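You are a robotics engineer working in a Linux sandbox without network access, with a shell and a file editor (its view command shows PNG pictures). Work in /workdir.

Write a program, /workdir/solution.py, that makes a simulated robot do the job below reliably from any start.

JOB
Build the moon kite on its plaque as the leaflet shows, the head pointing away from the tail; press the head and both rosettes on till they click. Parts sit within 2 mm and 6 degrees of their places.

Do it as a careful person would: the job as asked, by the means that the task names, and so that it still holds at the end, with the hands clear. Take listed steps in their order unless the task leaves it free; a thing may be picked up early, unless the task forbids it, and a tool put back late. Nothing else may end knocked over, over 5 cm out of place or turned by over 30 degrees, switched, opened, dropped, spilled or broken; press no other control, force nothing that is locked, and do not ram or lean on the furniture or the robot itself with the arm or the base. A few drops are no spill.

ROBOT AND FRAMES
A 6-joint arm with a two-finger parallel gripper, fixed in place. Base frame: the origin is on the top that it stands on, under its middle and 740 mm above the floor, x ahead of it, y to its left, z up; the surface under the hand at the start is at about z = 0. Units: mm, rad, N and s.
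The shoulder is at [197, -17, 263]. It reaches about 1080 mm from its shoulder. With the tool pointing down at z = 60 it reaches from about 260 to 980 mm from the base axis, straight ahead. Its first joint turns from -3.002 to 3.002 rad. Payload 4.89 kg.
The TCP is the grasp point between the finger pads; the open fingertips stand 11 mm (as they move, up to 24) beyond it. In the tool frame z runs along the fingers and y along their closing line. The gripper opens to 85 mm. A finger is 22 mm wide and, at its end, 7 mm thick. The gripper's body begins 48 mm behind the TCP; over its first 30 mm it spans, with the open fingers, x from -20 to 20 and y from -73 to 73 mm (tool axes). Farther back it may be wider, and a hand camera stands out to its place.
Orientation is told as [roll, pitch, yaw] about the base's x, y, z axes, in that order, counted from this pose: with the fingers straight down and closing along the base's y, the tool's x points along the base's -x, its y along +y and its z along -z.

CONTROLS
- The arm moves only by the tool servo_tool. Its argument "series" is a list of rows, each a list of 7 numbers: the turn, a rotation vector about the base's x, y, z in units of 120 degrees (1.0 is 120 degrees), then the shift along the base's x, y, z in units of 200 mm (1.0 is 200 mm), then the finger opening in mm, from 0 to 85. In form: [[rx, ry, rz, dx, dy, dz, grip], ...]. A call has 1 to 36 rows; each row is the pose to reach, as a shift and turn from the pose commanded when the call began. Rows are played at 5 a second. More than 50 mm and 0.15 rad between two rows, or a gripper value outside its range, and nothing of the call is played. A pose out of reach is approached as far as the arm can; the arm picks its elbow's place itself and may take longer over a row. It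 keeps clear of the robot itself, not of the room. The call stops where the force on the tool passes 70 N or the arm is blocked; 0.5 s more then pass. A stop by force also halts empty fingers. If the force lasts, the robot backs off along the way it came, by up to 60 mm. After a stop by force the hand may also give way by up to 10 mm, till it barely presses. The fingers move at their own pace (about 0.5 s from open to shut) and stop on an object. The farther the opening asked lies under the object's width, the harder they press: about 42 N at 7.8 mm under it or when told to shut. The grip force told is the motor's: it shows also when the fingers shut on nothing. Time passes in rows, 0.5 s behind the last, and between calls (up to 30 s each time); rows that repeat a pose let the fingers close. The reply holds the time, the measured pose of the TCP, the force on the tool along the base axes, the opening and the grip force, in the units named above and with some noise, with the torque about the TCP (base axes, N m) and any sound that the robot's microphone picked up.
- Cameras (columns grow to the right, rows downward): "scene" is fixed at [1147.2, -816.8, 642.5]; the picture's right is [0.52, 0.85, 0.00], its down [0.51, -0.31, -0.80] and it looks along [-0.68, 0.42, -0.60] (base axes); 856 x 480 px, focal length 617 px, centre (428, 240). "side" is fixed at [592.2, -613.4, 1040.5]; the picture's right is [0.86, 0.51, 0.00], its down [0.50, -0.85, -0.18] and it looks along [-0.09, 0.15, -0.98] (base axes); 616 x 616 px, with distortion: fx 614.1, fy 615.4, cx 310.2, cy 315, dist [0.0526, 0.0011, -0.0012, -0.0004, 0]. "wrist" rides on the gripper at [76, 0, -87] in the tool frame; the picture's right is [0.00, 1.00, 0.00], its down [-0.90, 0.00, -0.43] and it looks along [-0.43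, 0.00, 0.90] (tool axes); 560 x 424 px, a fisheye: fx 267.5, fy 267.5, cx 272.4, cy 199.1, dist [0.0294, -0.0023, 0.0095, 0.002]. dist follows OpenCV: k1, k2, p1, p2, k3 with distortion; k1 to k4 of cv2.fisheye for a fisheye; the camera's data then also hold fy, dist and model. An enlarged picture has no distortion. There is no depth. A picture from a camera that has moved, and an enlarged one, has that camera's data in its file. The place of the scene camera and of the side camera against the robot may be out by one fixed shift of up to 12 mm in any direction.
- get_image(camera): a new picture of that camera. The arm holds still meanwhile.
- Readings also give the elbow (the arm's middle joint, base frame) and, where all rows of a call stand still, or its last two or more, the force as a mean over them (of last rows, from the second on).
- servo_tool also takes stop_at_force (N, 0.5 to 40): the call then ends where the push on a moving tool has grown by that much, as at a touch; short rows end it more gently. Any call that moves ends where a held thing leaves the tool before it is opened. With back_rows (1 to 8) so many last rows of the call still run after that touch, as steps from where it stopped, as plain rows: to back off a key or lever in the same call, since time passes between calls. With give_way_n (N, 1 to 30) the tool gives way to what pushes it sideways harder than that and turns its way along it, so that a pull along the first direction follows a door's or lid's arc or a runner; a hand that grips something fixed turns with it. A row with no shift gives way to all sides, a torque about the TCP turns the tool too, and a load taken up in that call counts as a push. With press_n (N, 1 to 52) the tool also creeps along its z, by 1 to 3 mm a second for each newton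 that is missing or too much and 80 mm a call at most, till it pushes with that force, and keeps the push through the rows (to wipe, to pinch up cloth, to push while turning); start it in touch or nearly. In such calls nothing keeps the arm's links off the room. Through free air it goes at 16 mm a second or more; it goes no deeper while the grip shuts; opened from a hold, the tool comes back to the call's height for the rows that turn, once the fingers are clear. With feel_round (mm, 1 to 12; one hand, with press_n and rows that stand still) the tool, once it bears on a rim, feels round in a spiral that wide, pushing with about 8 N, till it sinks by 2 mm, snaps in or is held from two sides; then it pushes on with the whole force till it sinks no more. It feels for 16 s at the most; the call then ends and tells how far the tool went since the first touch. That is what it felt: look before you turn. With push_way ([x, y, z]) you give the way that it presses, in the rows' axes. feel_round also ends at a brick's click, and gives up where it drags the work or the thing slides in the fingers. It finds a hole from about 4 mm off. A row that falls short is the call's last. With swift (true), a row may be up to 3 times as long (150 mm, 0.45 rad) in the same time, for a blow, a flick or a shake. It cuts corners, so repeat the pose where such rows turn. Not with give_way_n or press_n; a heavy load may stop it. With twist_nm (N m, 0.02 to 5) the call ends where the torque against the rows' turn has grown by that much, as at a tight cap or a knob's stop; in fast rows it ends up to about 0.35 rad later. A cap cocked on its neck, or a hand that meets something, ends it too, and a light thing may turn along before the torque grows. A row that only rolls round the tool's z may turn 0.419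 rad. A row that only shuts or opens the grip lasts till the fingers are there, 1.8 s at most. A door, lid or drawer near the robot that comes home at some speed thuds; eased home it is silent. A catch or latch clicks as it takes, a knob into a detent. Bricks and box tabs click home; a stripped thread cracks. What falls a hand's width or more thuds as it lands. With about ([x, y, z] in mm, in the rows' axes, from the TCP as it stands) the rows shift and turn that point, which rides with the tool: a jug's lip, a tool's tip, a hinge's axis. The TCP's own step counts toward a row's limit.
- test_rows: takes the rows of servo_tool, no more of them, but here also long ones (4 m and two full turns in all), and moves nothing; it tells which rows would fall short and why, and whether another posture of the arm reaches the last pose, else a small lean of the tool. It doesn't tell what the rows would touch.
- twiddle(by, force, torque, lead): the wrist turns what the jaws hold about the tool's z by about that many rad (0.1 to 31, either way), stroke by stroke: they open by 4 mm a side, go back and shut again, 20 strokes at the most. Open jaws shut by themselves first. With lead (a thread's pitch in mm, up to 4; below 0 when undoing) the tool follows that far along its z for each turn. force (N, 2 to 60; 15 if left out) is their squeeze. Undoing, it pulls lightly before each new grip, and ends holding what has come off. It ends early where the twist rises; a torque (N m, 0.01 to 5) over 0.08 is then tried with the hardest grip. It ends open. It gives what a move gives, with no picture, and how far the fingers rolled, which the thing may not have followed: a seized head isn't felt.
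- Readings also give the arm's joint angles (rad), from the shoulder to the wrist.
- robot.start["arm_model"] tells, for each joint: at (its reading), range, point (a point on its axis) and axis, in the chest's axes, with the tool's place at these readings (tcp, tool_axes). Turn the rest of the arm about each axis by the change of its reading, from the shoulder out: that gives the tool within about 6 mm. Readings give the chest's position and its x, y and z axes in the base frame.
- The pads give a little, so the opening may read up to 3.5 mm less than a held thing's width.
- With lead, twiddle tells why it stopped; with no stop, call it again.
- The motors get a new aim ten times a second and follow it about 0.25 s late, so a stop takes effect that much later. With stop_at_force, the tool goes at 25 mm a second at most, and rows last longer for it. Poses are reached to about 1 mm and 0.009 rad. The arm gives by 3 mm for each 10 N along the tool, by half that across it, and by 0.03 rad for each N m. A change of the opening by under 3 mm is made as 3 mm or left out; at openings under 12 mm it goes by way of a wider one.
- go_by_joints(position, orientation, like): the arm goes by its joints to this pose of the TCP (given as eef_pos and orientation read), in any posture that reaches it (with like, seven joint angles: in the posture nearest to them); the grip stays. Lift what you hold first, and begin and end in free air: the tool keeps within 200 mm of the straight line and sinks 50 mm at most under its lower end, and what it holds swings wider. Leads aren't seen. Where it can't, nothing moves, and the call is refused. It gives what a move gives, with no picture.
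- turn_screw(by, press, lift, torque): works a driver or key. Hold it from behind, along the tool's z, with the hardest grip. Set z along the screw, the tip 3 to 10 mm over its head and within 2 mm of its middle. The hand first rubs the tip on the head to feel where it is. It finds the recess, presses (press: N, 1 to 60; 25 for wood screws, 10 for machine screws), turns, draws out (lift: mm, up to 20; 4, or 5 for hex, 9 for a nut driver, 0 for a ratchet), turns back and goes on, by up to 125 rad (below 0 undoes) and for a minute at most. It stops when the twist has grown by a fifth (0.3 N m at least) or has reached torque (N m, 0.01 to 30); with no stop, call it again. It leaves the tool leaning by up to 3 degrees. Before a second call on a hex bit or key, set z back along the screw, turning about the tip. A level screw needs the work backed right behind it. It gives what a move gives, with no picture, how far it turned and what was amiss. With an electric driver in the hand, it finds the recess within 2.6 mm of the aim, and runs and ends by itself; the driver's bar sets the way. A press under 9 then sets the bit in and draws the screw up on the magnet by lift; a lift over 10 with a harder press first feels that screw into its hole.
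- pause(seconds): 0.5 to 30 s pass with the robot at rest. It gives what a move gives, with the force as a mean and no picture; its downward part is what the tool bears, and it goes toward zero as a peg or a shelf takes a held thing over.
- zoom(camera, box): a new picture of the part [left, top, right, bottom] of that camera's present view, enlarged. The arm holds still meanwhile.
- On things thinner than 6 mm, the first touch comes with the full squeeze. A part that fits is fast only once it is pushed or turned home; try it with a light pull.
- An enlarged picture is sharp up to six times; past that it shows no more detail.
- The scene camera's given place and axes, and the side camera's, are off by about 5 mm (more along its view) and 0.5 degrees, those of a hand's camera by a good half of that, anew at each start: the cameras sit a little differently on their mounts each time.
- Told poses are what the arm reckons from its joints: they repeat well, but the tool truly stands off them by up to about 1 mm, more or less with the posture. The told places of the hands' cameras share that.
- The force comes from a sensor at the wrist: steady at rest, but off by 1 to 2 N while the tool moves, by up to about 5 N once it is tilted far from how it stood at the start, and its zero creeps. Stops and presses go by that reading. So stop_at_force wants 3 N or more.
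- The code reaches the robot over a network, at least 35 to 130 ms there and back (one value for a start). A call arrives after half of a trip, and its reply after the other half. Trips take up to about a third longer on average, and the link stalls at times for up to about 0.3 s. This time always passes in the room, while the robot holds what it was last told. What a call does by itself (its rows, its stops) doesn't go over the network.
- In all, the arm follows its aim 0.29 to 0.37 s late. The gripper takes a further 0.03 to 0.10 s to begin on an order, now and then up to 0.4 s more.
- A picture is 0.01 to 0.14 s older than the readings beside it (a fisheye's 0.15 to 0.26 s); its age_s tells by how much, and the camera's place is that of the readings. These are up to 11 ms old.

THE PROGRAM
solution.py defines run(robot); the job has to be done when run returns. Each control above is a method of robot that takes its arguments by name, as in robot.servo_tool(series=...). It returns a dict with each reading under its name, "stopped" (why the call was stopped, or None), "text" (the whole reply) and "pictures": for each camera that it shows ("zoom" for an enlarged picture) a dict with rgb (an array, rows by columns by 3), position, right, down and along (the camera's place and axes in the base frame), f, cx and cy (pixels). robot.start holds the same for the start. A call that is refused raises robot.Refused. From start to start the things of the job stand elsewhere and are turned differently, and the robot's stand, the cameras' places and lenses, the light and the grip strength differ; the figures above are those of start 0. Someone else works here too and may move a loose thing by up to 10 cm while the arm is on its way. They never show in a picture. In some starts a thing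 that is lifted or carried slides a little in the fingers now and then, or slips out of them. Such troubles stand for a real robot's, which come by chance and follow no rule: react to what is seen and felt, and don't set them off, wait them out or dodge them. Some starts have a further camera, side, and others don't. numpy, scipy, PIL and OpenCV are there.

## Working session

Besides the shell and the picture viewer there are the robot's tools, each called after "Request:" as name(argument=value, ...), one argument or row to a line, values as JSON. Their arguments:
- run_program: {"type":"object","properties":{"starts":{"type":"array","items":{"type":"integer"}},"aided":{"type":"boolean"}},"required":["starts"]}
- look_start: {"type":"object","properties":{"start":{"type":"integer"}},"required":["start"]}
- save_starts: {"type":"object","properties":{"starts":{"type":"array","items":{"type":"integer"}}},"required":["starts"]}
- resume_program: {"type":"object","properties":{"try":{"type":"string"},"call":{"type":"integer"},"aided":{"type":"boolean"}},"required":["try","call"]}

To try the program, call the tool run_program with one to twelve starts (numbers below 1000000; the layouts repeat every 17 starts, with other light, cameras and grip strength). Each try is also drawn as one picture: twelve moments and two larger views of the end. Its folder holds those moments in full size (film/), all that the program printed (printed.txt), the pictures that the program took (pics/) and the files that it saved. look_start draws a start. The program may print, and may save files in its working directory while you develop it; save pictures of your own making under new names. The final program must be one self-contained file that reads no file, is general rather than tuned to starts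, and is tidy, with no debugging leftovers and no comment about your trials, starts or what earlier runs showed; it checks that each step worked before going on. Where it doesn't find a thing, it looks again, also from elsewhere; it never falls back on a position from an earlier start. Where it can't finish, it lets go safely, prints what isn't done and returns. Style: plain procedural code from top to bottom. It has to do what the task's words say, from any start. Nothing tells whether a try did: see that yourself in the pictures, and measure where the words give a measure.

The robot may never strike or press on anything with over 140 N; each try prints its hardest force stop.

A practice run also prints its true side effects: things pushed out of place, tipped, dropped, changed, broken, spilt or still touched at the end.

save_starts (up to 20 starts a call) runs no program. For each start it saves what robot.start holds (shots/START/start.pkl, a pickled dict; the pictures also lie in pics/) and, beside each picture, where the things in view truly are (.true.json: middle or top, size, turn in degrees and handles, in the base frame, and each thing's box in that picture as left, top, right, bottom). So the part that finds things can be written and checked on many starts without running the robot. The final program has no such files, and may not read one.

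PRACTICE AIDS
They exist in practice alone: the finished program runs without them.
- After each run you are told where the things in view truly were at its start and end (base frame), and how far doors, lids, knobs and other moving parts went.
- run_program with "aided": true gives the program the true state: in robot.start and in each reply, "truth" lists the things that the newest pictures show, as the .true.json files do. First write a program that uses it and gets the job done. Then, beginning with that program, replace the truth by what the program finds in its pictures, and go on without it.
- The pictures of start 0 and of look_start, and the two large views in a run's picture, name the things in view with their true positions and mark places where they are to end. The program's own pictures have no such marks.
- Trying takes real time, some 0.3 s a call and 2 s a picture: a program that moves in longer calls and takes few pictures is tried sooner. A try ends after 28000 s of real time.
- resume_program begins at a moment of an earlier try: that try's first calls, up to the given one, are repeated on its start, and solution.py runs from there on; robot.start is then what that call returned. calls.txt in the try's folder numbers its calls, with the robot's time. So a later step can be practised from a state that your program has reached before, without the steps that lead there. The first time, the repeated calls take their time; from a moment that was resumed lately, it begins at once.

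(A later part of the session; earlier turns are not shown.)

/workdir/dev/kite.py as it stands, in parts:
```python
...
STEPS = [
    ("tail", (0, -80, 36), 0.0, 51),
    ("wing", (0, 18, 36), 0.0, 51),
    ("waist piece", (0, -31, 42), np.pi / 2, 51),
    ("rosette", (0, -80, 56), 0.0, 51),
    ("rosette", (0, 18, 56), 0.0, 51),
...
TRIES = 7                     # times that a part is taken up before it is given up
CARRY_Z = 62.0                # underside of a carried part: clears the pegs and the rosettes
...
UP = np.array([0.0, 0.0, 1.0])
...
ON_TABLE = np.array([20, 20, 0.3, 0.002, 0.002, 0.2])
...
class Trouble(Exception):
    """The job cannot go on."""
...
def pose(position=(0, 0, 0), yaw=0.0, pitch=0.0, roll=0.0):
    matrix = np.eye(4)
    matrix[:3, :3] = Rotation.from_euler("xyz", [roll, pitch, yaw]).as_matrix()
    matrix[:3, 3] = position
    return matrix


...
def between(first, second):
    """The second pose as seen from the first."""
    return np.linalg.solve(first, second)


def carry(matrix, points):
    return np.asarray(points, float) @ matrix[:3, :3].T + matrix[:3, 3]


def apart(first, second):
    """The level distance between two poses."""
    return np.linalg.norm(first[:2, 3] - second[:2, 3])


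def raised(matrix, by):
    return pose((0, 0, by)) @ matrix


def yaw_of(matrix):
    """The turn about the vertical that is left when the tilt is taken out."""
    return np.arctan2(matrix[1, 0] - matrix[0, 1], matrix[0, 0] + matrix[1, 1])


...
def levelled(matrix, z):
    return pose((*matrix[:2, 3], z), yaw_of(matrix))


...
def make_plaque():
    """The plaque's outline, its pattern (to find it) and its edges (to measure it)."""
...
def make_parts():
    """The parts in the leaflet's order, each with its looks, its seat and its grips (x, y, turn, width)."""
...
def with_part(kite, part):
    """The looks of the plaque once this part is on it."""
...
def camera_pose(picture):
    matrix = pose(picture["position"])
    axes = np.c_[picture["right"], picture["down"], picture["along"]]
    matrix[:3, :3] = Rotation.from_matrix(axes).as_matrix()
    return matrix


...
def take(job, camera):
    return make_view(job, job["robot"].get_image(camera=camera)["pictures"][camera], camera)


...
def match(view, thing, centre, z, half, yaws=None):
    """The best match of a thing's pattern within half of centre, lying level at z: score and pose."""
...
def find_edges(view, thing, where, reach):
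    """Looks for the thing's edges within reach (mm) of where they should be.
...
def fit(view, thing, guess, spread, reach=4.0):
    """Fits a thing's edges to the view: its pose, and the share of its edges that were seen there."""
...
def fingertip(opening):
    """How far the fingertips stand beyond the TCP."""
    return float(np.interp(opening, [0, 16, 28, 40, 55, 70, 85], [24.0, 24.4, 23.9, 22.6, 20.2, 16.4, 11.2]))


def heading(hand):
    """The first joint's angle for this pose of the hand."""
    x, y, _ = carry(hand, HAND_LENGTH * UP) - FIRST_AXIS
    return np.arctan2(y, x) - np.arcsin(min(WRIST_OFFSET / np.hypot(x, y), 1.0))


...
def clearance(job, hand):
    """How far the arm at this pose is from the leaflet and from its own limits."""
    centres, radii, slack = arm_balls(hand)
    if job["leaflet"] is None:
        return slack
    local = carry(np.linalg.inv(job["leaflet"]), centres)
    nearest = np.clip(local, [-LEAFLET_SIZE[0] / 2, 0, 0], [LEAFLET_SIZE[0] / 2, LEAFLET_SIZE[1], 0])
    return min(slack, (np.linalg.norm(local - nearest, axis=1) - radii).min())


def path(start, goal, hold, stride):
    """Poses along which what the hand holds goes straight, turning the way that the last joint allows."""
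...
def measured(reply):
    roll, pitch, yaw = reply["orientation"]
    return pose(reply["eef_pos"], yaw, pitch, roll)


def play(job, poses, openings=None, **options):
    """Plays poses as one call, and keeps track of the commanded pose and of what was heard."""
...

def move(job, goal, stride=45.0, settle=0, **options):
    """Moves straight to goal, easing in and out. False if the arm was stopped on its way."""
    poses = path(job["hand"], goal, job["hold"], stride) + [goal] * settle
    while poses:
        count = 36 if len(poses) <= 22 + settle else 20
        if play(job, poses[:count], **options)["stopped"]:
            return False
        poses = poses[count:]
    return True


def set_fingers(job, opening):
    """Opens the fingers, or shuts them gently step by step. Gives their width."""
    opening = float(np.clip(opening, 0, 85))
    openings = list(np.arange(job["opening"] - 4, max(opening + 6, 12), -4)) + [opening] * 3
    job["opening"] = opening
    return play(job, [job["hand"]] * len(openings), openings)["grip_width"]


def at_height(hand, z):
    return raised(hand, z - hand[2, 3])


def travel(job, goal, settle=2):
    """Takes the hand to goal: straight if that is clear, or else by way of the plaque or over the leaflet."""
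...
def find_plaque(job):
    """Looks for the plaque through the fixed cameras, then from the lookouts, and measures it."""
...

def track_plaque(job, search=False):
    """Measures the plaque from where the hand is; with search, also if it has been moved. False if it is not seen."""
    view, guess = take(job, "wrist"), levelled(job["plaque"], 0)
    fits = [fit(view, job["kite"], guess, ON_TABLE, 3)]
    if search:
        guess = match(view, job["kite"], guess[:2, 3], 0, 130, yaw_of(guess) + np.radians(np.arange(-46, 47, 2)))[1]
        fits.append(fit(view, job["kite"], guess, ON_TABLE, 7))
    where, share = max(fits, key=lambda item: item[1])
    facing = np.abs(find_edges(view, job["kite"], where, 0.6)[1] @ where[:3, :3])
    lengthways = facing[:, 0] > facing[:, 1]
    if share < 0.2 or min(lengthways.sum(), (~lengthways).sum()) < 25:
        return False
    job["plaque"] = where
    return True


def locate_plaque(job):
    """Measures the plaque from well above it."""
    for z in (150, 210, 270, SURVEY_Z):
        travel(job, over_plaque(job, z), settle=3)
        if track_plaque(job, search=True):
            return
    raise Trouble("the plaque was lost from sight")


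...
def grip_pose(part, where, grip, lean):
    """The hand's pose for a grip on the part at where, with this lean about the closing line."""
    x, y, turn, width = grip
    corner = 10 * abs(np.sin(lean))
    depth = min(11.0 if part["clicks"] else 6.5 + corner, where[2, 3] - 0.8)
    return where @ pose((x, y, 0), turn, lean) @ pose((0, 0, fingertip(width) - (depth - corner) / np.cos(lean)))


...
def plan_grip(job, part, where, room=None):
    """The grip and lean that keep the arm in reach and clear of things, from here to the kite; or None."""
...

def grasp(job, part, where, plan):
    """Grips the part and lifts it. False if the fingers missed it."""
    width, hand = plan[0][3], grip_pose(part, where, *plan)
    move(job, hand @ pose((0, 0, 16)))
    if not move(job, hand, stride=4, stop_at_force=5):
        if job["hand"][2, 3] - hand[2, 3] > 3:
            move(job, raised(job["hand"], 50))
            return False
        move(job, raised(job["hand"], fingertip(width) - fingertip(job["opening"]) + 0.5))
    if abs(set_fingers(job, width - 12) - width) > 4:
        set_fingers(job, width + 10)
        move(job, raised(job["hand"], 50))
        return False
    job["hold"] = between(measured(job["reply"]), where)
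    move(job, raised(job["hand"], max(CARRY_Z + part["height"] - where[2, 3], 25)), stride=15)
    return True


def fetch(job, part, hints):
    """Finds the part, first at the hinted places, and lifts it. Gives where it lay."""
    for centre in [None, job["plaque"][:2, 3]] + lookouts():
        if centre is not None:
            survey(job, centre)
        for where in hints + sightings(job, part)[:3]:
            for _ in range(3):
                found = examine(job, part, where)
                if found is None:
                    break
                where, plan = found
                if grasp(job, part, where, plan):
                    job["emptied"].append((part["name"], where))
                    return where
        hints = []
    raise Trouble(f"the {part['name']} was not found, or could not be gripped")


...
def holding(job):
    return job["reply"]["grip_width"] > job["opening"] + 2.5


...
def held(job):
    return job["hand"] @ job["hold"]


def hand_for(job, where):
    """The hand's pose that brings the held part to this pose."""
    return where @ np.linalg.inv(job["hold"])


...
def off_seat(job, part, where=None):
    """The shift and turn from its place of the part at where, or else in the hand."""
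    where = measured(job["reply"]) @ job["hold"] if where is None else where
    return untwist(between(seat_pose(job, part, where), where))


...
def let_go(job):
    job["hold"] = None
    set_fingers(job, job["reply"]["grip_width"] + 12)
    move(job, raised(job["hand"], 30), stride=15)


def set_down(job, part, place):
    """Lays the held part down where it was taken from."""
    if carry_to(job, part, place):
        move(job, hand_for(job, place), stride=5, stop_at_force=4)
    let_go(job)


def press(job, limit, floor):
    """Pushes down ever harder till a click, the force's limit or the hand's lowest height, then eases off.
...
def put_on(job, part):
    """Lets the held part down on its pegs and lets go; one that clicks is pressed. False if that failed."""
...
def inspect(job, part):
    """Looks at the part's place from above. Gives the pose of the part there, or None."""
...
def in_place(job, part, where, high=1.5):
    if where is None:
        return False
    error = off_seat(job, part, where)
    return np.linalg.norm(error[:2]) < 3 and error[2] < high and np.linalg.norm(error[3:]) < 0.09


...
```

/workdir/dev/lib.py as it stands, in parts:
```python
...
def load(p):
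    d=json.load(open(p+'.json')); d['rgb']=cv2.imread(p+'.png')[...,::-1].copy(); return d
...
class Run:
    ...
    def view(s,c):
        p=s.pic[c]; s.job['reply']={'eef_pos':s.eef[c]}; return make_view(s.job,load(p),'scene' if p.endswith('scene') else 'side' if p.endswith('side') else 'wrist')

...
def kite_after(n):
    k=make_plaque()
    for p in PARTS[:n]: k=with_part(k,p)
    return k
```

```bash
cd /workdir && sed -n 900,1120p dev/kite.py
```

```text
                    job["emptied"].append((part["name"], where))
                    return where
        hints = []
    raise Trouble(f"the {part['name']} was not found, or could not be gripped")


# ---------------------------------------------------------------- putting on

def holding(job):
    return job["reply"]["grip_width"] > job["opening"] + 2.5


def push(job):
    return job["reply"]["ft_force"][2]


def held(job):
    return job["hand"] @ job["hold"]


def hand_for(job, where):
    """The hand's pose that brings the held part to this pose."""
    return where @ np.linalg.inv(job["hold"])


def see_in_hand(job, part):
    """Measures the held part, which may have slid. False if it is not seen."""
    view, hold = look_at(job, part, held(job), 8), job["hold"]
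    where, share = fit(view, part, view["hand"] @ hold, ANY_WAY, 3)
    for tilt in (0, 0.15, -0.15, 0.3, -0.3):
        if share > 0.5:
            break
        guess = view["hand"] @ pose(hold[:3, 3], pitch=tilt) @ pose(-hold[:3, 3]) @ hold
        yaws = yaw_of(guess) + np.radians(np.arange(-30, 31, 2))
        level = turned_like(part, match(view, part, guess[:2, 3], guess[2, 3], 20, yaws)[1], guess)
        guess = level @ between(levelled(guess, guess[2, 3]), guess)
        where, share = max((where, share), fit(view, part, guess, ANY_WAY, 6), key=lambda item: item[1])
    if share > 0.35:
        job["hold"] = between(view["hand"], where)
    return share > 0.35


def off_seat(job, part, where=None):
    """The shift and turn from its place of the part at where, or else in the hand."""
    where = measured(job["reply"]) @ job["hold"] if where is None else where
    return untwist(between(seat_pose(job, part, where), where))


def carry_to(job, part, place):
    """Carries the held part over a place. False if it slipped out."""
    for station in carry_route(job, part, held(job), place):
        if holding(job) and not np.allclose(station, held(job), atol=0.02):
            move(job, hand_for(job, station), stride=25)
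    return holding(job)


def line_up(job, part):
    """Brings the held part just over its pegs. False if that failed."""
    hover = part["peg"] + 4 + part["height"] - part["seat"][2, 3]
    located = False
    for _ in range(6):
        error = off_seat(job, part)
        if np.linalg.norm(error[:2]) > 8 or abs(error[5]) > 0.1:
            if not carry_to(job, part, seat_pose(job, part, held(job))):
                return False
        move(job, hand_for(job, raised(seat_pose(job, part, held(job)), hover)), stride=10, settle=3)
        if not holding(job):
            return False
        if not track_plaque(job) and not located:
            locate_plaque(job)
            located = True
            continue
        if not see_in_hand(job, part):
            return False
        error = off_seat(job, part)
        if np.linalg.norm(error[:2]) < 2 and np.linalg.norm(error[3:]) < 0.04:
            return True
    return False


def let_go(job):
    job["hold"] = None
    set_fingers(job, job["reply"]["grip_width"] + 12)
    move(job, raised(job["hand"], 30), stride=15)


def set_down(job, part, place):
    """Lays the held part down where it was taken from."""
    if carry_to(job, part, place):
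        move(job, hand_for(job, place), stride=5, stop_at_force=4)
    let_go(job)


def press(job, limit, floor):
    """Pushes down ever harder till a click, the force's limit or the hand's lowest height, then eases off.

    False if nothing bore the push."""
    for _ in range(14):
        if job["clicked"] or push(job) > limit - 2 or job["reply"]["eef_pos"][2] < floor:
            break
        if not move(job, raised(job["hand"], -np.clip(0.3 * (limit - push(job)), 0.8, 2.5)), stride=1.3, settle=2):
            break
    borne = push(job) > 8
    move(job, at_height(job["hand"], job["reply"]["eef_pos"][2]), stride=4, settle=1)
    return borne


def press_held(job, part, error):
    """Presses the held part on its peg. False if it has not gone far enough on to be let go."""
    if abs(error[5]) > 0.02 and not job["clicked"]:
        move(job, hand_for(job, held(job) @ pose(yaw=-error[5])), settle=2)
    borne = press(job, 28, job["reply"]["eef_pos"][2] - error[2] - 1.5)
    return job["clicked"] or (borne and see_in_hand(job, part) and off_seat(job, part)[2] < 7)


def put_on(job, part):
    """Lets the held part down on its pegs and lets go; one that clicks is pressed. False if that failed."""
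    for nudge in [(0, 0), (0, 0), (0.8, 0), (-0.8, 0), (0, 0.8), (0, -0.8)]:
        if not line_up(job, part):
            return False
        goal = pose((*nudge, 0)) @ hand_for(job, seat_pose(job, part, held(job)))
        start = at_height(goal, job["hand"][2, 3])
        move(job, start, settle=1)
        job["clicked"] = False
        move(job, raised(goal, -0.5), stride=2.5, settle=2, stop_at_force=8)
        if not holding(job):
            return False
        on = job["clicked"] and part["clicks"]
        if not on and see_in_hand(job, part):
            error = off_seat(job, part)
            if np.linalg.norm(error[:2]) < 2 and np.linalg.norm(error[3:]) < 0.1:
                on = press_held(job, part, error) if part["clicks"] else error[2] < 4.5
        if on:
            let_go(job)
            return True
        move(job, start, stride=5)
    return False


def inspect(job, part):
    """Looks at the part's place from above. Gives the pose of the part there, or None."""
    job["opening"] = 85.0
    for again in (False, True):
        above = (job["plaque"] @ part["seat"])[:3, 3] + 75 * UP
        travel(job, pose(above, yaw_of(over_plaque(job, 0))), settle=3)
        if track_plaque(job) or again:
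            break
        locate_plaque(job)
    place = job["plaque"] @ part["seat"]
    where, share = fit(look_at(job, part, place, 10), part, place, ANY_WAY, 4)
    return where if share > 0.35 else None


def in_place(job, part, where, high=1.5):
    if where is None:
        return False
    error = off_seat(job, part, where)
    return np.linalg.norm(error[:2]) < 3 and error[2] < high and np.linalg.norm(error[3:]) < 0.09


def press_home(job, part):
    """Presses on the part with the tips of the shut fingers."""
    hand = pose((job["plaque"] @ part["seat"])[:3, 3] + fingertip(0) * UP, yaw_of(job["hand"]))
    job["opening"] = 0.0
    move(job, raised(hand, 16), settle=4)
    move(job, hand, stride=3, stop_at_force=8)
    press(job, 56, hand[2, 3] - 3)
    move(job, raised(job["hand"], 25), stride=15)


def do_step(job, part):
    """Fetches a part and puts it on, anew if it is dropped or does not sit right."""
    hints = []
    for _ in range(TRIES):
        lay = fetch(job, part, hints)
        try:
            on = put_on(job, part)
        except Trouble:
            set_down(job, part, lay)
            raise
        if on:
            where = inspect(job, part)
            if part["clicks"] and not job["clicked"] and in_place(job, part, where, 8):
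                press_home(job, part)
                where = inspect(job, part)
            if in_place(job, part, where):
                return
            hints = [job["plaque"] @ part["seat"] if where is None else where]
        elif holding(job):
            set_down(job, part, lay)
            hints = [lay]
        else:
            hints = [levelled(held(job), min(held(job)[2, 3], 30))]
            job["hold"] = None
    raise Trouble(f"the {part['name']} did not go on")


def run(robot):
    hand, parts = measured(robot.start), make_parts()
    job = {"robot": robot, "reply": robot.start, "hand": hand, "readings": 5, "opening": 85.0, "hold": None,
           "mount": between(hand, camera_pose(robot.start["pictures"]["wrist"])), "mount_error": np.eye(4),
           "fixed_cameras": [camera for camera in robot.start["pictures"] if camera != "wrist"], "white": {},
           "kite": make_plaque(), "plaque": None, "leaflet": None, "survey": [], "done": [], "emptied": [],
           "clicked": False}
    try:
        find_plaque(job)
        for part in parts:
            do_step(job, part)
            job["done"].append(part)
            job["kite"] = with_part(job["kite"], part)
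        print("The kite is built.")
    except (Trouble, robot.Refused) as trouble:
        print(f"Stopped: {trouble}. Not on the kite:", ", ".join(part["name"] for part in parts[len(job["done"]):]))
    if job["plaque"] is not None:
        travel(job, over_plaque(job, 200))
```

```bash
cd /workdir && cat dev/debug.py; cat dev/t16.py; cat dev/lib.py; cat dev/mk.sh; cat dev/ev.sh
```

```text
# ======== development instrumentation ========
import pickle as _pk, time as _tm, traceback as _tb
np.set_printoptions(suppress=True, precision=2, linewidth=200)
_LOG=open('log.txt','w'); _N=[0,0]
def _log(*a): print(*a,file=_LOG,flush=True)
def _p6(m): 
    r,p,y=Rotation.from_matrix(m[:3,:3]).as_euler('xyz',degrees=True); return '(%.2f %.2f %.2f | %.2f %.2f %.2f)'%(*m[:3,3],r,p,y)
_fit=fit
def fit(view,thing,guess,spread,reach=4.0):
    name=thing.get('name','plaque').split()[0]; w,s=_fit(view,thing,guess,spread,reach); _N[0]+=1
    _log('  fit#%d'%_N[0],name,_p6(w),'share %.2f'%s,'d',untwist(between(guess,w))*[1,1,1,57.3,57.3,57.3],'f%.0f'%view['f'])
    im=np.clip(view['rgb'][...,::-1]*170,0,255).astype(np.uint8).copy()
    for l in thing['edges']:
        for p in project(view,carry(w,l['points'])): cv2.circle(im,tuple(int(a*16) for a in p),10,(0,0,255),-1,cv2.LINE_AA,4)
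    for p in project(view,carry(w,find_edges(view,thing,w,.4)[0])): cv2.circle(im,tuple(int(a*16) for a in p),14,(0,255,0),-1,cv2.LINE_AA,4)
    cv2.putText(im,'%d %s %.2f'%(_N[0],name,s),(5,20),0,.6,(255,255,0),2)
    cv2.imwrite('fit%03d.jpg'%_N[0],im)
    return w,s
def _trace(n,show=lambda r:r):
    f=globals()[n]
    def g(*a,**k):
        _log('>',n,*['%s %s'%(x['name'].split()[0],tuple(int(v) for v in x['seat'][:3,3])) for x in a if isinstance(x,dict) and 'seat' in x]); t=_tm.process_time(); r=f(*a,**k)
        def sh(x): return _p6(x) if isinstance(x,np.ndarray) and x.shape==(4,4) else [sh(y) for y in x] if isinstance(x,(list,tuple)) else '..' if isinstance(x,dict) else round(float(x),2) if isinstance(x,float) else x
        _log('<',n,sh(r),'cpu %.1f'%(_tm.process_time()-t)); return r
    globals()[n]=g
for _n in ('find_leaflet','calibrate','sightings','examine','grasp','fetch','track_plaque','off_seat','see_in_hand','press','line_up','put_on','inspect','survey','press_home','rescue','check_kite','turn_over','set_down'):
    if _n in globals(): _trace(_n)
class _Rob:
    def __init__(s,r): s._r=r; s.start=r.start; s.Refused=r.Refused
    def __getattr__(s,n):
        f=getattr(s._r,n)
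        def g(**k):
            r=f(**k); _N[1]+=1
            if 'eef_pos' in r:
                extra=[l for l in r['text'].split('\n') if not l.startswith(('time_s','eef_pos','orientation','ft_force','torque','grip_','joint','elbow','chest','mean force','stopped in'))]
                _log('  c%d'%_N[1],n,len(k.get('series',[])),{a:b for a,b in k.items() if a!='series'} or '','t%.0f'%r['time_s'],r['eef_pos'],r['orientation'],'F',r['ft_force'],'STOP '+str(r['stopped'])[:170 if 'limit' in str(r['stopped']) else 60] if r['stopped'] else '','g',r['grip_width'],r['grip_force'],' | '.join(e[:150] for e in extra))
            else: _log('  c%d'%_N[1],n,k)
            return r
        return g
_run=run
_cal=calibrate
def calibrate(job,views):
    r=_cal(job,views); _log('mount error',untwist(job['mount_error'])*[1,1,1,57.3,57.3,57.3],'plaque',_p6(job['plaque'])); return r
def run(robot):
    _run(_Rob(robot))
    _LOG.flush(); L=open('log.txt').read()
    print('n: fetch %d, put_on False %d, descents %d, survey %d, press_home %d, snaps %d, stops %d, leant %d, lost %d'%(L.count('> fetch'),L.count('< put_on False'),L.count("'stop_at_force': 8"),L.count('> survey'),L.count('> press_home'),L.count('snap'),L.count('STOP'),L.count('leant'),L.count('track_plaque False')), set(l.split('heard:')[1].split('|')[0] for l in L.split('\n') if 'heard:' in l))
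from lib import *
cases=[]
for d in sorted(glob.glob('runs/01[01]_start*')):
    r=Run(d); n=0; idx={f['n']:f for f in r.fits}; seen=set(); ctx=''
    for l in r.L:
        m=re.match(r'> fetch (\w+) \((.*)\)',l)
        if m: n=[i for i,s in enumerate(STEPS) if s[0].startswith(m[1]) and s[1]==eval(m[2])][0]
        m=re.match(r'> (line_up|inspect)',l)
        if m: ctx=m[1]
        m=re.match(r'\s+fit#(\d+) plaque',l)
        if m and ctx:
            c=idx[int(m[1])]['call']
            if c not in seen: seen.add(c); cases.append((d,n,ctx,c,r))
print(len(cases))
def stats(v,k,g,reach):
    w,s=fit(v,k,g,ON_TABLE,reach); f=np.abs(find_edges(v,k,w,.6)[1]@w[:3,:3]); a=f[:,0]>f[:,1]
    return w,s,min(a.sum(),(~a).sum())
rng=np.random.default_rng(1); out=[]
for d,n,ctx,c,r in cases:
    v=r.view(c); k=kite_after(n); w,s,m=stats(v,k,r.plaque,3); e=carry(between(r.plaque,w),STEPS[n][1])-STEPS[n][1]
    wrong=[]
    for j in range(3):
        sh=[(0,rng.choice([-1,1])*rng.uniform(5,40),0),(rng.choice([-1,1])*rng.uniform(5,40),0,0),(*rng.normal(size=2)*12,0)][j]
        w2,s2,m2=stats(v,k,r.plaque@pose(sh),3)
        if apart(w2,w)>2: wrong.append((s2,m2))
    out.append((d,n,ctx,c,v['hand'][2,3],s,m,e,wrong))
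pickle.dump(out,open('/tmp/t16.pkl','wb'))
for n in range(7):
  for ctx in ('line_up','inspect'):
    o=[x for x in out if x[1]==n and x[2]==ctx]; W=np.array([w for x in o for w in x[8]]); E=np.array([x[7] for x in o])
    print(n,ctx,len(o),'share min %.2f med %.2f'%(min(x[5] for x in o),np.median([x[5] for x in o])),'count min %d med %d'%(min(x[6] for x in o),np.median([x[6] for x in o])),'err mean',E.mean(0),'max %.2f'%np.linalg.norm(E[:,:2],axis=1).max(),'| wrong share max %.2f count max %d'%tuple(W.max(0)),'pass',((W[:,0]>=.2)&(W[:,1]>=25)).sum(),len(W))
import sys,pickle,json,re,glob,os; sys.path.insert(0,'dev')
from kite import *
np.set_printoptions(suppress=True,precision=2,linewidth=200)
def load(p):
    d=json.load(open(p+'.json')); d['rgb']=cv2.imread(p+'.png')[...,::-1].copy(); return d
def p6(m):
    r,p,y=Rotation.from_matrix(m[:3,:3]).as_euler('xyz',degrees=True); return '(%.2f %.2f %.2f | %.2f %.2f %.2f)'%(*m[:3,3],r,p,y)
def P6(s):
    v=[float(x) for x in s.replace('|',' ').strip('()').split()]; return pose(v[:3],*np.radians(v[3:][::-1]))
class Run:
    def __init__(s,d):
        s.d=d; s.L=open(d+'/log.txt').read().split('\n')
        m=[l for l in s.L if l.startswith('mount')][-1]; v=np.array([float(x) for x in re.search(r'\[(.*)\]',m)[1].split()])/[1,1,1,57.3,57.3,57.3]
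        s.plaque=P6(m.split('plaque ')[1])
        pics=sorted(p[:-5] for p in glob.glob(d+'/pics/*.json') if not os.path.basename(p).startswith('000'))
        calls=[int(re.match(r'\s+c(\d+)',l)[1]) for l in s.L if re.match(r'\s+c\d+ (zoom|get_image)',l)]
        pics.sort(key=lambda p:int(os.path.basename(p).split('_')[0]))
        assert len(pics)==len(calls),(len(pics),len(calls))
        s.pic=dict(zip(calls,pics))
        first=[p for p in pics if p.endswith('wrist')][0]
        s.job=dict(white={'wrist':table_colour(load(first)['rgb'])},mount_error=twist(v),done=[],leaflet=None,plaque=s.plaque)
        st=pickle.load(open('shots/%d/start.pkl'%(int(d.split('start')[1])%17),'rb')); s.job['mount']=between(measured(st),camera_pose(st['pictures']['wrist']))
        s.fits=[]; c=None; ctx=''; s.eef={}; e=None
        for l in s.L:
            m=re.match(r'\s+c(\d+) (zoom|get_image)',l)
            if m: c=int(m[1]); s.eef[c]=e
            m=re.match(r'\s+c\d+ servo_tool.* t\d+ (\[.*?\])',l)
            if m: e=eval(m[1])
            m=re.match(r'> (see_in_hand|examine|inspect)',l)
            if m: ctx=m[1]
            m=re.match(r'\s+fit#(\d+) (\w+) (\(.*?\)) share ([\d.]+)',l)
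            if m: s.fits.append(dict(n=int(m[1]),name=m[2],pose=P6(m[3]),share=float(m[4]),call=c,ctx=ctx))
    def view(s,c):
        p=s.pic[c]; s.job['reply']={'eef_pos':s.eef[c]}; return make_view(s.job,load(p),'scene' if p.endswith('scene') else 'side' if p.endswith('side') else 'wrist')

PARTS=make_parts(); THINGS={p['name'].split()[0]:p for p in PARTS}; THINGS['plaque']=make_plaque()
def kite_after(n):
    k=make_plaque()
    for p in PARTS[:n]: k=with_part(k,p)
    return k
#!/bin/bash
cd /workdir; cat dev/kite.py > solution.py
for f in "$@"; do cat dev/$f.py >> solution.py; done
python3 -m py_compile solution.py && rm -rf __pycache__
#!/bin/bash
# short story of a run
for d in "$@"; do echo "=== $d"; grep -E "^> fetch|^< (fetch|put_on|inspect|grasp False|examine None|line_up False|see_in_hand False|track_plaque False)|STOP|heard|^> (press_home|survey|set_down|rescue|stand_up)" $d/log.txt | cut -c1-${W:-210}; done
```

```bash
cd /workdir && cat > dev/t17.py <<'EOF'
from lib import *
old=pickle.load(open('/tmp/t16.pkl','rb')) if os.path.exists('/tmp/t16.pkl') else None
print(len(old))
runs={}
def stats(v,k,w):
    f=np.abs(find_edges(v,k,w,.6)[1]@w[:3,:3]); a=f[:,0]>f[:,1]
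    g=np.abs(find_edges(v,k,w,4)[1]@w[:3,:3]); b=g[:,0]>g[:,1]
    return min(a.sum(),(~a).sum()), min(a.sum()/max(b.sum(),1),(~a).sum()/max((~b).sum(),1)), len(a)/max(len(b),1)
rng=np.random.default_rng(1); out=[]
P0=make_plaque()
for d,n,ctx,c,*_ in old:
    r=runs.setdefault(d,None) or Run(d); runs[d]=r
    v=r.view(c); k=kite_after(n); w,s=fit(v,k,r.plaque,ON_TABLE,3); 
    w0,s0=fit(v,P0,w,ON_TABLE,1.5)
    e=carry(between(r.plaque,w),STEPS[n][1])-STEPS[n][1]; e0=carry(between(r.plaque,w0),STEPS[n][1])-STEPS[n][1]
    wrong=[]
    for j in range(3):
        sh=[(0,rng.choice([-1,1])*rng.uniform(3,40),0),(rng.choice([-1,1])*rng.uniform(3,40),0,0),(*rng.normal(size=2)*12,0)][j]
        w2,s2=fit(v,k,r.plaque@pose(sh),ON_TABLE,3)
        if apart(w2,w)>1.5: wrong.append(stats(v,k,w2))
    out.append((d,n,ctx,c,stats(v,k,w),e,e0,wrong,stats(v,P0,w0)))
pickle.dump(out,open('/tmp/t17.pkl','wb'))
for n in range(7):
  for ctx in ('line_up','inspect'):
    o=[x for x in out if x[1]==n and x[2]==ctx]; W=np.array([w for x in o for w in x[7]]); T=np.array([x[4] for x in o]); E=np.array([x[5] for x in o]); E0=np.array([x[6] for x in o])
    print(n,ctx,len(o),'true min',T.min(0),'med',np.median(T,0),'wrong max',W.max(0),'err',E.mean(0)[:2],E.std(0)[:2],'plaque only',E0.mean(0)[:2],E0.std(0)[:2],min(x[8][0] for x in o))
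EOF
time python3 dev/t17.py
```

```text
284
0 line_up 20 true min [57.    0.94  0.94] med [85.    0.96  0.97] wrong max [8.   0.97 0.99] err [-0.38 -0.01] [0.54 0.2 ] plaque only [-0.38 -0.02] [0.54 0.21] 56
0 inspect 18 true min [108.     0.95   0.96] med [139.5    0.96   0.97] wrong max [9. 1. 1.] err [-0.35 -0.07] [0.4  0.19] plaque only [-0.35 -0.08] [0.4  0.19] 108
1 line_up 21 true min [103.     0.84   0.91] med [121.     0.94   0.96] wrong max [25.    0.98  0.98] err [-0.13 -0.08] [0.46 0.28] plaque only [-0.12 -0.09] [0.45 0.24] 57
1 inspect 18 true min [115.     0.91   0.94] med [130.5    0.95   0.96] wrong max [12.    0.95  0.99] err [-0.19 -0.02] [0.46 0.16] plaque only [-0.2  -0.03] [0.46 0.15] 99
2 line_up 18 true min [124.    0.9   0.9] med [170.     0.93   0.95] wrong max [17.    0.72  0.96] err [0.15 0.01] [0.39 0.59] plaque only [0.13 0.03] [0.36 0.6 ] 16
2 inspect 18 true min [138.     0.84   0.85] med [161.5    0.92   0.94] wrong max [17.    0.69  0.96] err [0.14 0.03] [0.4 0.5] plaque only [0.12 0.06] [0.42 0.52] 55
3 line_up 19 true min [99.    0.61  0.8 ] med [248.     0.93   0.94] wrong max [66.    0.67  0.9 ] err [-0.35 -0.15] [0.42 0.37] plaque only [-0.28  0.03] [0.46 0.3 ] 28
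3 inspect 18 true min [129.     0.86   0.91] med [168.     0.92   0.94] wrong max [27.    0.73  0.95] err [-0.15  0.02] [0.41 0.35] plaque only [-0.19 -0.01] [0.44 0.38] 74
4 line_up 18 true min [110.     0.83   0.86] med [148.5    0.94   0.94] wrong max [25.    0.7   0.78] err [-0.05 -0.19] [0.44 0.52] plaque only [-0.09 -0.17] [0.47 0.43] 58
4 inspect 18 true min [145.     0.89   0.91] med [154.5    0.92   0.93] wrong max [24.    0.83  0.9 ] err [-0.02 -0.16] [0.4  0.39] plaque only [-0.05 -0.11] [0.41 0.39] 103
5 line_up 22 true min [86.    0.82  0.89] med [102.5    0.88   0.91] wrong max [27.    0.57  0.81] err [ 0.17 -0.12] [0.72 0.3 ] plaque only [ 0.16 -0.05] [0.69 0.21] 48
5 inspect 18 true min [151.     0.88   0.91] med [159.5    0.91   0.93] wrong max [36.   0.7  0.9] err [ 0.03 -0.15] [0.65 0.27] plaque only [-0.01 -0.06] [0.67 0.22] 102
6 line_up 30 true min [76.    0.79  0.82] med [117.     0.86   0.89] wrong max [48.    0.76  0.92] err [0.46 0.06] [0.53 0.5 ] plaque only [ 0.39 -0.12] [0.54 0.49] 1
6 inspect 28 true min [126.     0.77   0.81] med [148.     0.85   0.87] wrong max [64.    0.81  0.93] err [ 0.46 -0.03] [0.45 0.47] plaque only [ 0.37 -0.1 ] [0.47 0.57] 5
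real	2m28.047s
user	2m27.031s
sys	0m0.289s
```

```bash
cd /workdir && python3 - <<'EOF'
import re
s=open('dev/kite.py').read()
a=s.index('def track_plaque(job, search=False):'); b=s.index('def locate_plaque(job):')
s=s[:a]+'''def support(view, thing, where):
    """How many edge points are seen at this pose, along or across the thing, whichever are fewer."""
    facing = np.abs(find_edges(view, thing, where, 0.6)[1] @ where[:3, :3])
    return min((facing[:, 0] > facing[:, 1]).sum(), (facing[:, 0] < facing[:, 1]).sum())


def track_plaque(job, search=False):
    """Measures the plaque from where the hand is; with search, also if it has been moved. False if it is not seen."""
    view, kite, guess = take(job, "wrist"), job["kite"], levelled(job["plaque"], 0)
    fits = [fit(view, kite, guess, ON_TABLE, 3)[0]]
    if search:
        guess = match(view, kite, guess[:2, 3], 0, 130, yaw_of(guess) + np.radians(np.arange(-46, 47, 2)))[1]
        fits.append(fit(view, kite, guess, ON_TABLE, 7)[0])
    where = max(fits, key=lambda each: support(view, kite, each))
    if support(view, kite, where) < (75 if job["done"] else 45):
        return False
    job["plaque"] = where
    return True


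'''+s[b:]
open('dev/kite.py','w').write(s)
EOF
cat > dev/t18.py <<'EOF'
from lib import *
import time
old=pickle.load(open('/tmp/t16.pkl','rb'))
runs={}; rng=np.random.default_rng(2); out=[]
for d,n,ctx,c,z,*_ in old:
    if ctx!='inspect' and rng.random()<.6: continue
    r=runs.setdefault(d,None) or Run(d); runs[d]=r
    v=r.view(c); k=kite_after(n+(ctx=='inspect' and rng.random()<.5 and n<6))
    a=rng.uniform(0,6.3); g=r.plaque@pose((*(rng.uniform(5,100)*np.array([np.cos(a),np.sin(a)])),0),rng.uniform(-.5,.5))
    t=time.time(); sc,g2=match(v,k,g[:2,3],0,130,yaw_of(g)+np.radians(np.arange(-46,47,2))); t=time.time()-t
    w=fit(v,k,g2,ON_TABLE,7)[0]; s=support(v,k,w)
    out.append((n,ctx,z,sc,apart(g2,r.plaque),apart(w,r.plaque),s,t))
    if apart(w,r.plaque)>2 or s<75: print(d,n,ctx,c,'z%.0f score %.2f match off %.1f fit off %.1f support %d'%(z,sc,apart(g2,r.plaque),apart(w,r.plaque),s))
print(len(out),np.mean([o[-1] for o in out]))
EOF
time python3 dev/t18.py
```

```text
runs/010_start8 0 line_up 28 z77 score 0.45 match off 1.6 fit off 0.4 support 74
runs/011_start18 0 line_up 28 z77 score 0.49 match off 0.8 fit off 1.0 support 69
runs/011_start21 0 line_up 28 z76 score 0.48 match off 1.3 fit off 1.2 support 63
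200 0.359327095746994
real	1m41.843s
user	1m40.325s
sys	0m0.157s
```

```bash
cd /workdir && cat runs/01[01]_start*/log.txt | grep -o "STOP .*" | sed -E 's/[0-9.]+/N/g' | cut -c1-70 | sort | uniq -c | sort -rn; cat runs/00*_start*/log.txt | grep -o "STOP .*" | sed -E 's/[0-9.]+/N/g' | cut -c1-90 | sort | uniq -c | sort -rn; cat dev/stat.py; python3 dev/stat.py runs/01[01]_start* | tail -30
```

```text
     27 STOP stopped in row N: the force on the tool changed by as much as was
      9 STOP stopped in row N: the held thing left the tool; the commanded pos
      1 STOP stopped in row N: the force on the tool passed its limit at N N (
    104 STOP stopped in row N: the force on the tool changed by as much as was asked; the commande
      7 STOP stopped in row N: the force on the tool changed by as much as was aske g N N 
      5 STOP stopped in row N: the arm was blocked (upper arm on something outside); the commanded
      2 STOP stopped in row N: the held thing left the tool; the commanded pose is  g N N 
      1 STOP stopped in row N: the force on the tool changed by as much as was ask g N N 
import sys,re
for d in sys.argv[1:]:
    L=open(d+'/log.txt').read().split('\n'); out=[]
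    for i,l in enumerate(L):
        if l.startswith('< inspect') and 'None' not in l:
            for m in L[i:i+4]:
                if m.startswith('< off_seat'):
                    v=[float(x) for x in re.search(r'\[(.*)\]',m)[1].split()]; out.append('(%.1f %.1f %.1f)'%tuple(v[:3])); break
    print(d[5:],[l[12:60] for l in L if l.startswith('mount')],*out)
010_start10 ['[-0.95 -1.97 -3.29 -0.24  0.32 -0.24] plaque (56'] (-0.4 0.5 -0.1) (0.0 -0.4 0.6) (-0.4 0.0 0.3) (-0.1 0.2 0.4) (-0.1 0.1 0.4) (0.1 0.1 1.0) (0.4 1.7 4.7) (0.1 0.6 5.1) (-0.0 1.6 0.0)
010_start5 ['[-0.9  -2.13 -0.31 -0.21 -0.01 -0.21] plaque (50'] (-0.3 -0.3 0.1) (0.0 0.1 0.6) (-0.1 -0.1 -0.1) (0.1 -0.0 0.4) (0.1 -0.1 0.2) (-0.4 0.1 0.7) (0.0 0.7 -0.1)
010_start6 ['[-1.43 -0.6   2.67  0.14 -0.05 -0.1 ] plaque (54'] (0.3 0.3 -0.1) (0.2 0.3 0.8) (0.3 -0.0 0.2) (-0.2 0.1 0.3) (-0.1 0.1 0.3) (0.2 0.1 0.6) (-0.2 0.2 4.5) (-0.2 -0.0 -0.0)
010_start7 ['[-0.25  1.43  6.98 -0.03  0.15  0.14] plaque (54'] (0.3 -0.1 0.1) (-0.0 -0.2 0.6) (-0.5 -0.1 0.2) (-0.1 0.1 0.3) (-0.1 0.1 0.3) (0.2 0.2 0.7) (0.2 -0.2 0.1)
010_start8 ['[-2.09 -0.03 -3.09 -0.27 -0.05  0.19] plaque (54'] (-0.4 0.1 0.0) (0.2 0.2 0.8) (0.2 0.3 0.1) (-0.3 0.1 0.2) (-0.0 0.1 0.3) (0.2 0.2 0.8) (-0.0 0.1 -0.1)
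010_start9 ['[ 0.43 -2.19 -5.35 -0.03  0.15 -0.38] plaque (53'] (0.3 0.5 0.1) (-0.0 0.2 0.7) (-0.1 0.2 0.2) (-0.2 0.2 0.4) (-0.1 0.1 0.4) (-0.3 -0.1 0.8) (-0.1 0.5 -0.1)
011_start11 ['[ 2.19  0.04  1.36  0.08 -0.22  0.06] plaque (54'] (0.2 -0.3 0.0) (0.1 0.1 0.4) (0.3 0.1 0.1) (-0.2 0.2 0.4) (-0.1 0.2 0.3) (0.3 -0.1 0.6) (0.2 1.7 0.3)
011_start12 ['[-2.69 -2.74  5.65 -0.14 -0.1  -0.19] plaque (49'] (0.2 0.4 -0.1) (-0.4 0.4 0.5) (0.3 -0.1 0.3) (-0.2 -1.6 1.3) (-0.1 -0.1 0.2) (0.1 0.3 0.5) (0.0 -0.2 0.1)
011_start13 ['[ 0.41  1.64 -1.94  0.08  0.1  -0.05] plaque (52'] (0.2 0.6 0.1) (-0.2 -0.1 0.6) (-0.3 0.2 0.1) (-0.2 0.2 0.2) (0.1 0.1 0.2) (0.4 -0.1 0.5) (-0.0 -0.1 4.7) (0.0 -0.3 -0.0)
011_start14 ['[-1.36  1.07  3.58  0.04  0.4  -0.56] plaque (53'] (0.1 0.5 0.1) (0.2 -0.0 0.5) (0.1 0.2 0.2) (-0.0 0.2 0.2) (-0.1 0.2 0.2) (-0.1 -0.2 0.5) (-0.0 0.1 4.5) (0.1 0.1 -0.1)
011_start15 ['[-0.71 -0.72 -2.61 -0.18  0.12 -0.45] plaque (54'] (0.4 -0.3 -0.1) (0.2 -0.2 0.7) (-0.2 -0.5 0.2) (-0.2 0.2 0.6) (-0.2 0.2 0.4) (-0.1 -0.2 1.4) (-0.1 -1.0 1.1)
011_start16 ['[ 0.78  0.42  4.33 -0.17  0.11 -0.37] plaque (54'] (0.4 0.4 0.2) (0.0 -0.2 0.5) (0.1 0.2 0.1) (-0.1 0.0 0.0) (-0.0 0.1 0.2) (0.1 0.1 0.4) (0.0 0.3 4.7) (0.1 0.3 0.2)
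011_start18 ['[ 1.08 -0.77  1.08 -0.12  0.12  0.33] plaque (55'] (0.3 0.1 0.1) (0.1 0.5 0.6) (-0.2 0.1 0.3) (-0.2 0.2 0.3) (-0.1 0.0 0.3) (0.2 0.4 0.5) (-0.1 -0.2 -0.0)
011_start19 ['[ 0.75 -0.99 -4.83 -0.02 -0.14 -0.1 ] plaque (52'] (0.2 -0.0 0.0) (-0.2 -0.1 0.5) (0.1 0.1 0.3) (-0.2 0.2 0.3) (-0.2 -0.0 0.3) (0.2 0.0 0.6) (-0.2 0.1 4.7) (-0.3 -0.0 -0.1)
011_start20 ['[ 2.91  1.23  2.86  0.18  0.25 -0.14] plaque (55'] (-0.2 0.4 -0.0) (-0.4 0.2 0.6) (-0.0 -0.1 0.4) (-0.2 -1.0 0.1) (-0.1 -0.1 0.1) (-0.3 -0.1 0.6) (0.1 -0.3 0.0)
011_start21 ['[-0.78 -3.09  6.34 -0.16 -0.17 -0.17] plaque (48'] (-0.0 -0.2 -0.1) (-0.1 -0.1 0.7) (0.1 -0.1 0.2) (-0.3 0.2 0.5) (-0.2 0.1 0.5) (0.1 -0.2 1.1) (0.1 0.1 0.1)
011_start22 ['[-2.48  1.65  0.35 -0.12  0.64 -0.38] plaque (49'] (0.1 0.3 -0.2) (-0.1 0.5 0.7) (-0.1 -0.1 0.1) (0.2 -0.1 0.5) (0.1 -0.1 0.2) (0.1 0.3 0.7) (-0.2 0.9 0.1)
011_start23 ['[-0.65 -0.35  0.04  0.16  0.04 -0.36] plaque (54'] (-0.1 -0.1 -0.2) (0.2 0.5 0.7) (0.2 0.3 0.2) (-0.3 0.1 0.5) (-0.2 -0.1 0.6) (-0.0 -0.1 1.2) (-0.2 -0.2 0.5)
```

```bash
cd /workdir && python3 - <<'EOF'
s=open('dev/kite.py').read()

# blocked arm: back off
old=s[s.index('def move(job, goal'):s.index('def set_fingers')]
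new='''def move(job, goal, stride=45.0, settle=0, **options):
    """Moves straight to goal, easing in and out. False if the arm was stopped on its way.

    A blocked arm goes back, and keeps farther from the leaflet from then on."""
    start = job["hand"]
    poses = path(start, goal, job["hold"], stride) + [goal] * settle
    while poses:
        count = 36 if len(poses) <= 22 + settle else 20
        stopped = play(job, poses[:count], **options)["stopped"]
        if stopped and "blocked" in stopped:
            play(job, path(job["hand"], start, job["hold"], 20)[:6])
            job["margin"] += 12
            if job["margin"] > 30:
                raise Trouble("the arm is blocked")
        if stopped:
            return False
        poses = poses[count:]
    return True


'''
s=s.replace(old,new)
s=s.replace('''(np.linalg.norm(local - nearest, axis=1) - radii).min())''','''(np.linalg.norm(local - nearest, axis=1) - radii).min() - job["margin"])''')

old=s[s.index('def in_place(job'):]
new='''def in_place(job, part, where, high=2.2, turn=0.08):
    if where is None:
        return False
    error = off_seat(job, part, where)
    return np.linalg.norm(error[:2]) < 3 and error[2] < high and np.linalg.norm(error[3:5]) < 0.09 and abs(error[5]) < turn


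def press_home(job, part):
    """Presses on the part with the tips of the shut fingers."""
    hand = pose((job["plaque"] @ part["seat"])[:3, 3] + fingertip(0) * UP, yaw_of(job["hand"]))
    job["opening"] = 0.0
    move(job, raised(hand, 16), settle=4)
    move(job, hand, stride=3, stop_at_force=8)
    press(job, 56, hand[2, 3] - 3)
    move(job, raised(job["hand"], 25), stride=15)


def straighten(job, part, where):
    """Turns a part that is fast on its peg to its proper heading."""
    place = job["plaque"] @ part["seat"]
    where = pose(place[:3, 3], yaw_of(where))
    plan = plan_grip(job, part, where)
    if plan is not None:
        job["opening"] = plan[0][3] + 10
        travel(job, raised(grip_pose(part, where, *plan), 32))
        if grasp(job, part, where, plan):
            move(job, hand_for(job, place), settle=3)
            let_go(job)


def make_fast(job, part, where):
    """Presses a part that stands on its peg till it clicks, and turns it straight. Gives its pose, or None."""
    for _ in range(2):
        if not job["clicked"] and in_place(job, part, where, high=8, turn=0.6):
            press_home(job, part)
            where = inspect(job, part)
    for _ in range(3):
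        if in_place(job, part, where, turn=0.6) and not in_place(job, part, where):
            straighten(job, part, where)
            where = inspect(job, part)
    return where


def do_step(job, part):
    """Fetches a part and puts it on, anew if it is dropped or does not sit right."""
    hints = []
    for _ in range(TRIES):
        lay = fetch(job, part, hints)
        try:
            on = put_on(job, part)
        except (Trouble, job["robot"].Refused):
            set_down(job, part, lay)
            raise
        if on:
            where = make_fast(job, part, inspect(job, part)) if part["clicks"] else inspect(job, part)
            if in_place(job, part, where):
                return
            if part["clicks"] and job["clicked"]:
                print(f"The {part['name']} clicked, but was not seen to sit right.")
                return
            hints = [job["plaque"] @ part["seat"] if where is None else where]
        elif holding(job):
            set_down(job, part, lay)
            hints = [lay]
        else:
            hints = [levelled(held(job), min(held(job)[2, 3], 30))]
            job["hold"] = None
    raise Trouble(f"the {part['name']} did not go on")


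def run(robot):
    hand, parts = measured(robot.start), make_parts()
    job = {"robot": robot, "reply": robot.start, "hand": hand, "readings": 5, "opening": 85.0, "hold": None,
           "mount": between(hand, camera_pose(robot.start["pictures"]["wrist"])), "mount_error": np.eye(4),
           "fixed_cameras": [camera for camera in robot.start["pictures"] if camera != "wrist"], "white": {},
           "kite": make_plaque(), "plaque": None, "leaflet": None, "margin": 0.0, "survey": [], "done": [],
           "emptied": [], "clicked": False}
    try:
        find_plaque(job)
        for part in parts:
            do_step(job, part)
            job["done"].append(part)
            job["kite"] = with_part(job["kite"], part)
        print("The kite is built.")
    except (Trouble, robot.Refused) as trouble:
        print(f"Stopped: {trouble}. Not on the kite:", ", ".join(part["name"] for part in parts[len(job["done"]):]))
    if job["hold"] is not None:
        move(job, at_height(job["hand"], fingertip(0)), stride=5, stop_at_force=4)
        let_go(job)
    move(job, at_height(job["hand"], max(job["hand"][2, 3], 200)))
'''
s=s.replace(old,new)

old=s[s.index('def grasp(job'):s.index('def fetch(job')]
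new='''def grasp(job, part, where, plan):
    """Grips the part. False if the fingers missed it."""
    width, hand = plan[0][3], grip_pose(part, where, *plan)
    move(job, hand @ pose((0, 0, 16)))
    if not move(job, hand, stride=4, stop_at_force=5):
        if job["hand"][2, 3] - hand[2, 3] > 3:
            move(job, raised(job["hand"], 50))
            return False
        move(job, raised(job["hand"], fingertip(width) - fingertip(job["opening"]) + 0.5))
    if abs(set_fingers(job, width - 12) - width) > 4:
        set_fingers(job, width + 10)
        move(job, raised(job["hand"], 50))
        return False
    job["hold"] = between(measured(job["reply"]), where)
    return True


'''
s=s.replace(old,new)
s=s.replace('''                if grasp(job, part, where, plan):
                    job["emptied"]''','''                if grasp(job, part, where, plan):
                    move(job, raised(job["hand"], max(CARRY_Z + part["height"] - where[2, 3], 25)), stride=15)
                    job["emptied"]''')
open('dev/kite.py','w').write(s)
d=open('dev/debug.py').read()
d=d.replace("'rescue','check_kite','turn_over','set_down'","'straighten','stand_up','locate_plaque','set_down'")
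open('dev/debug.py','w').write(d)
EOF
dev/mk.sh debug && echo ok
```

```text
ok
```

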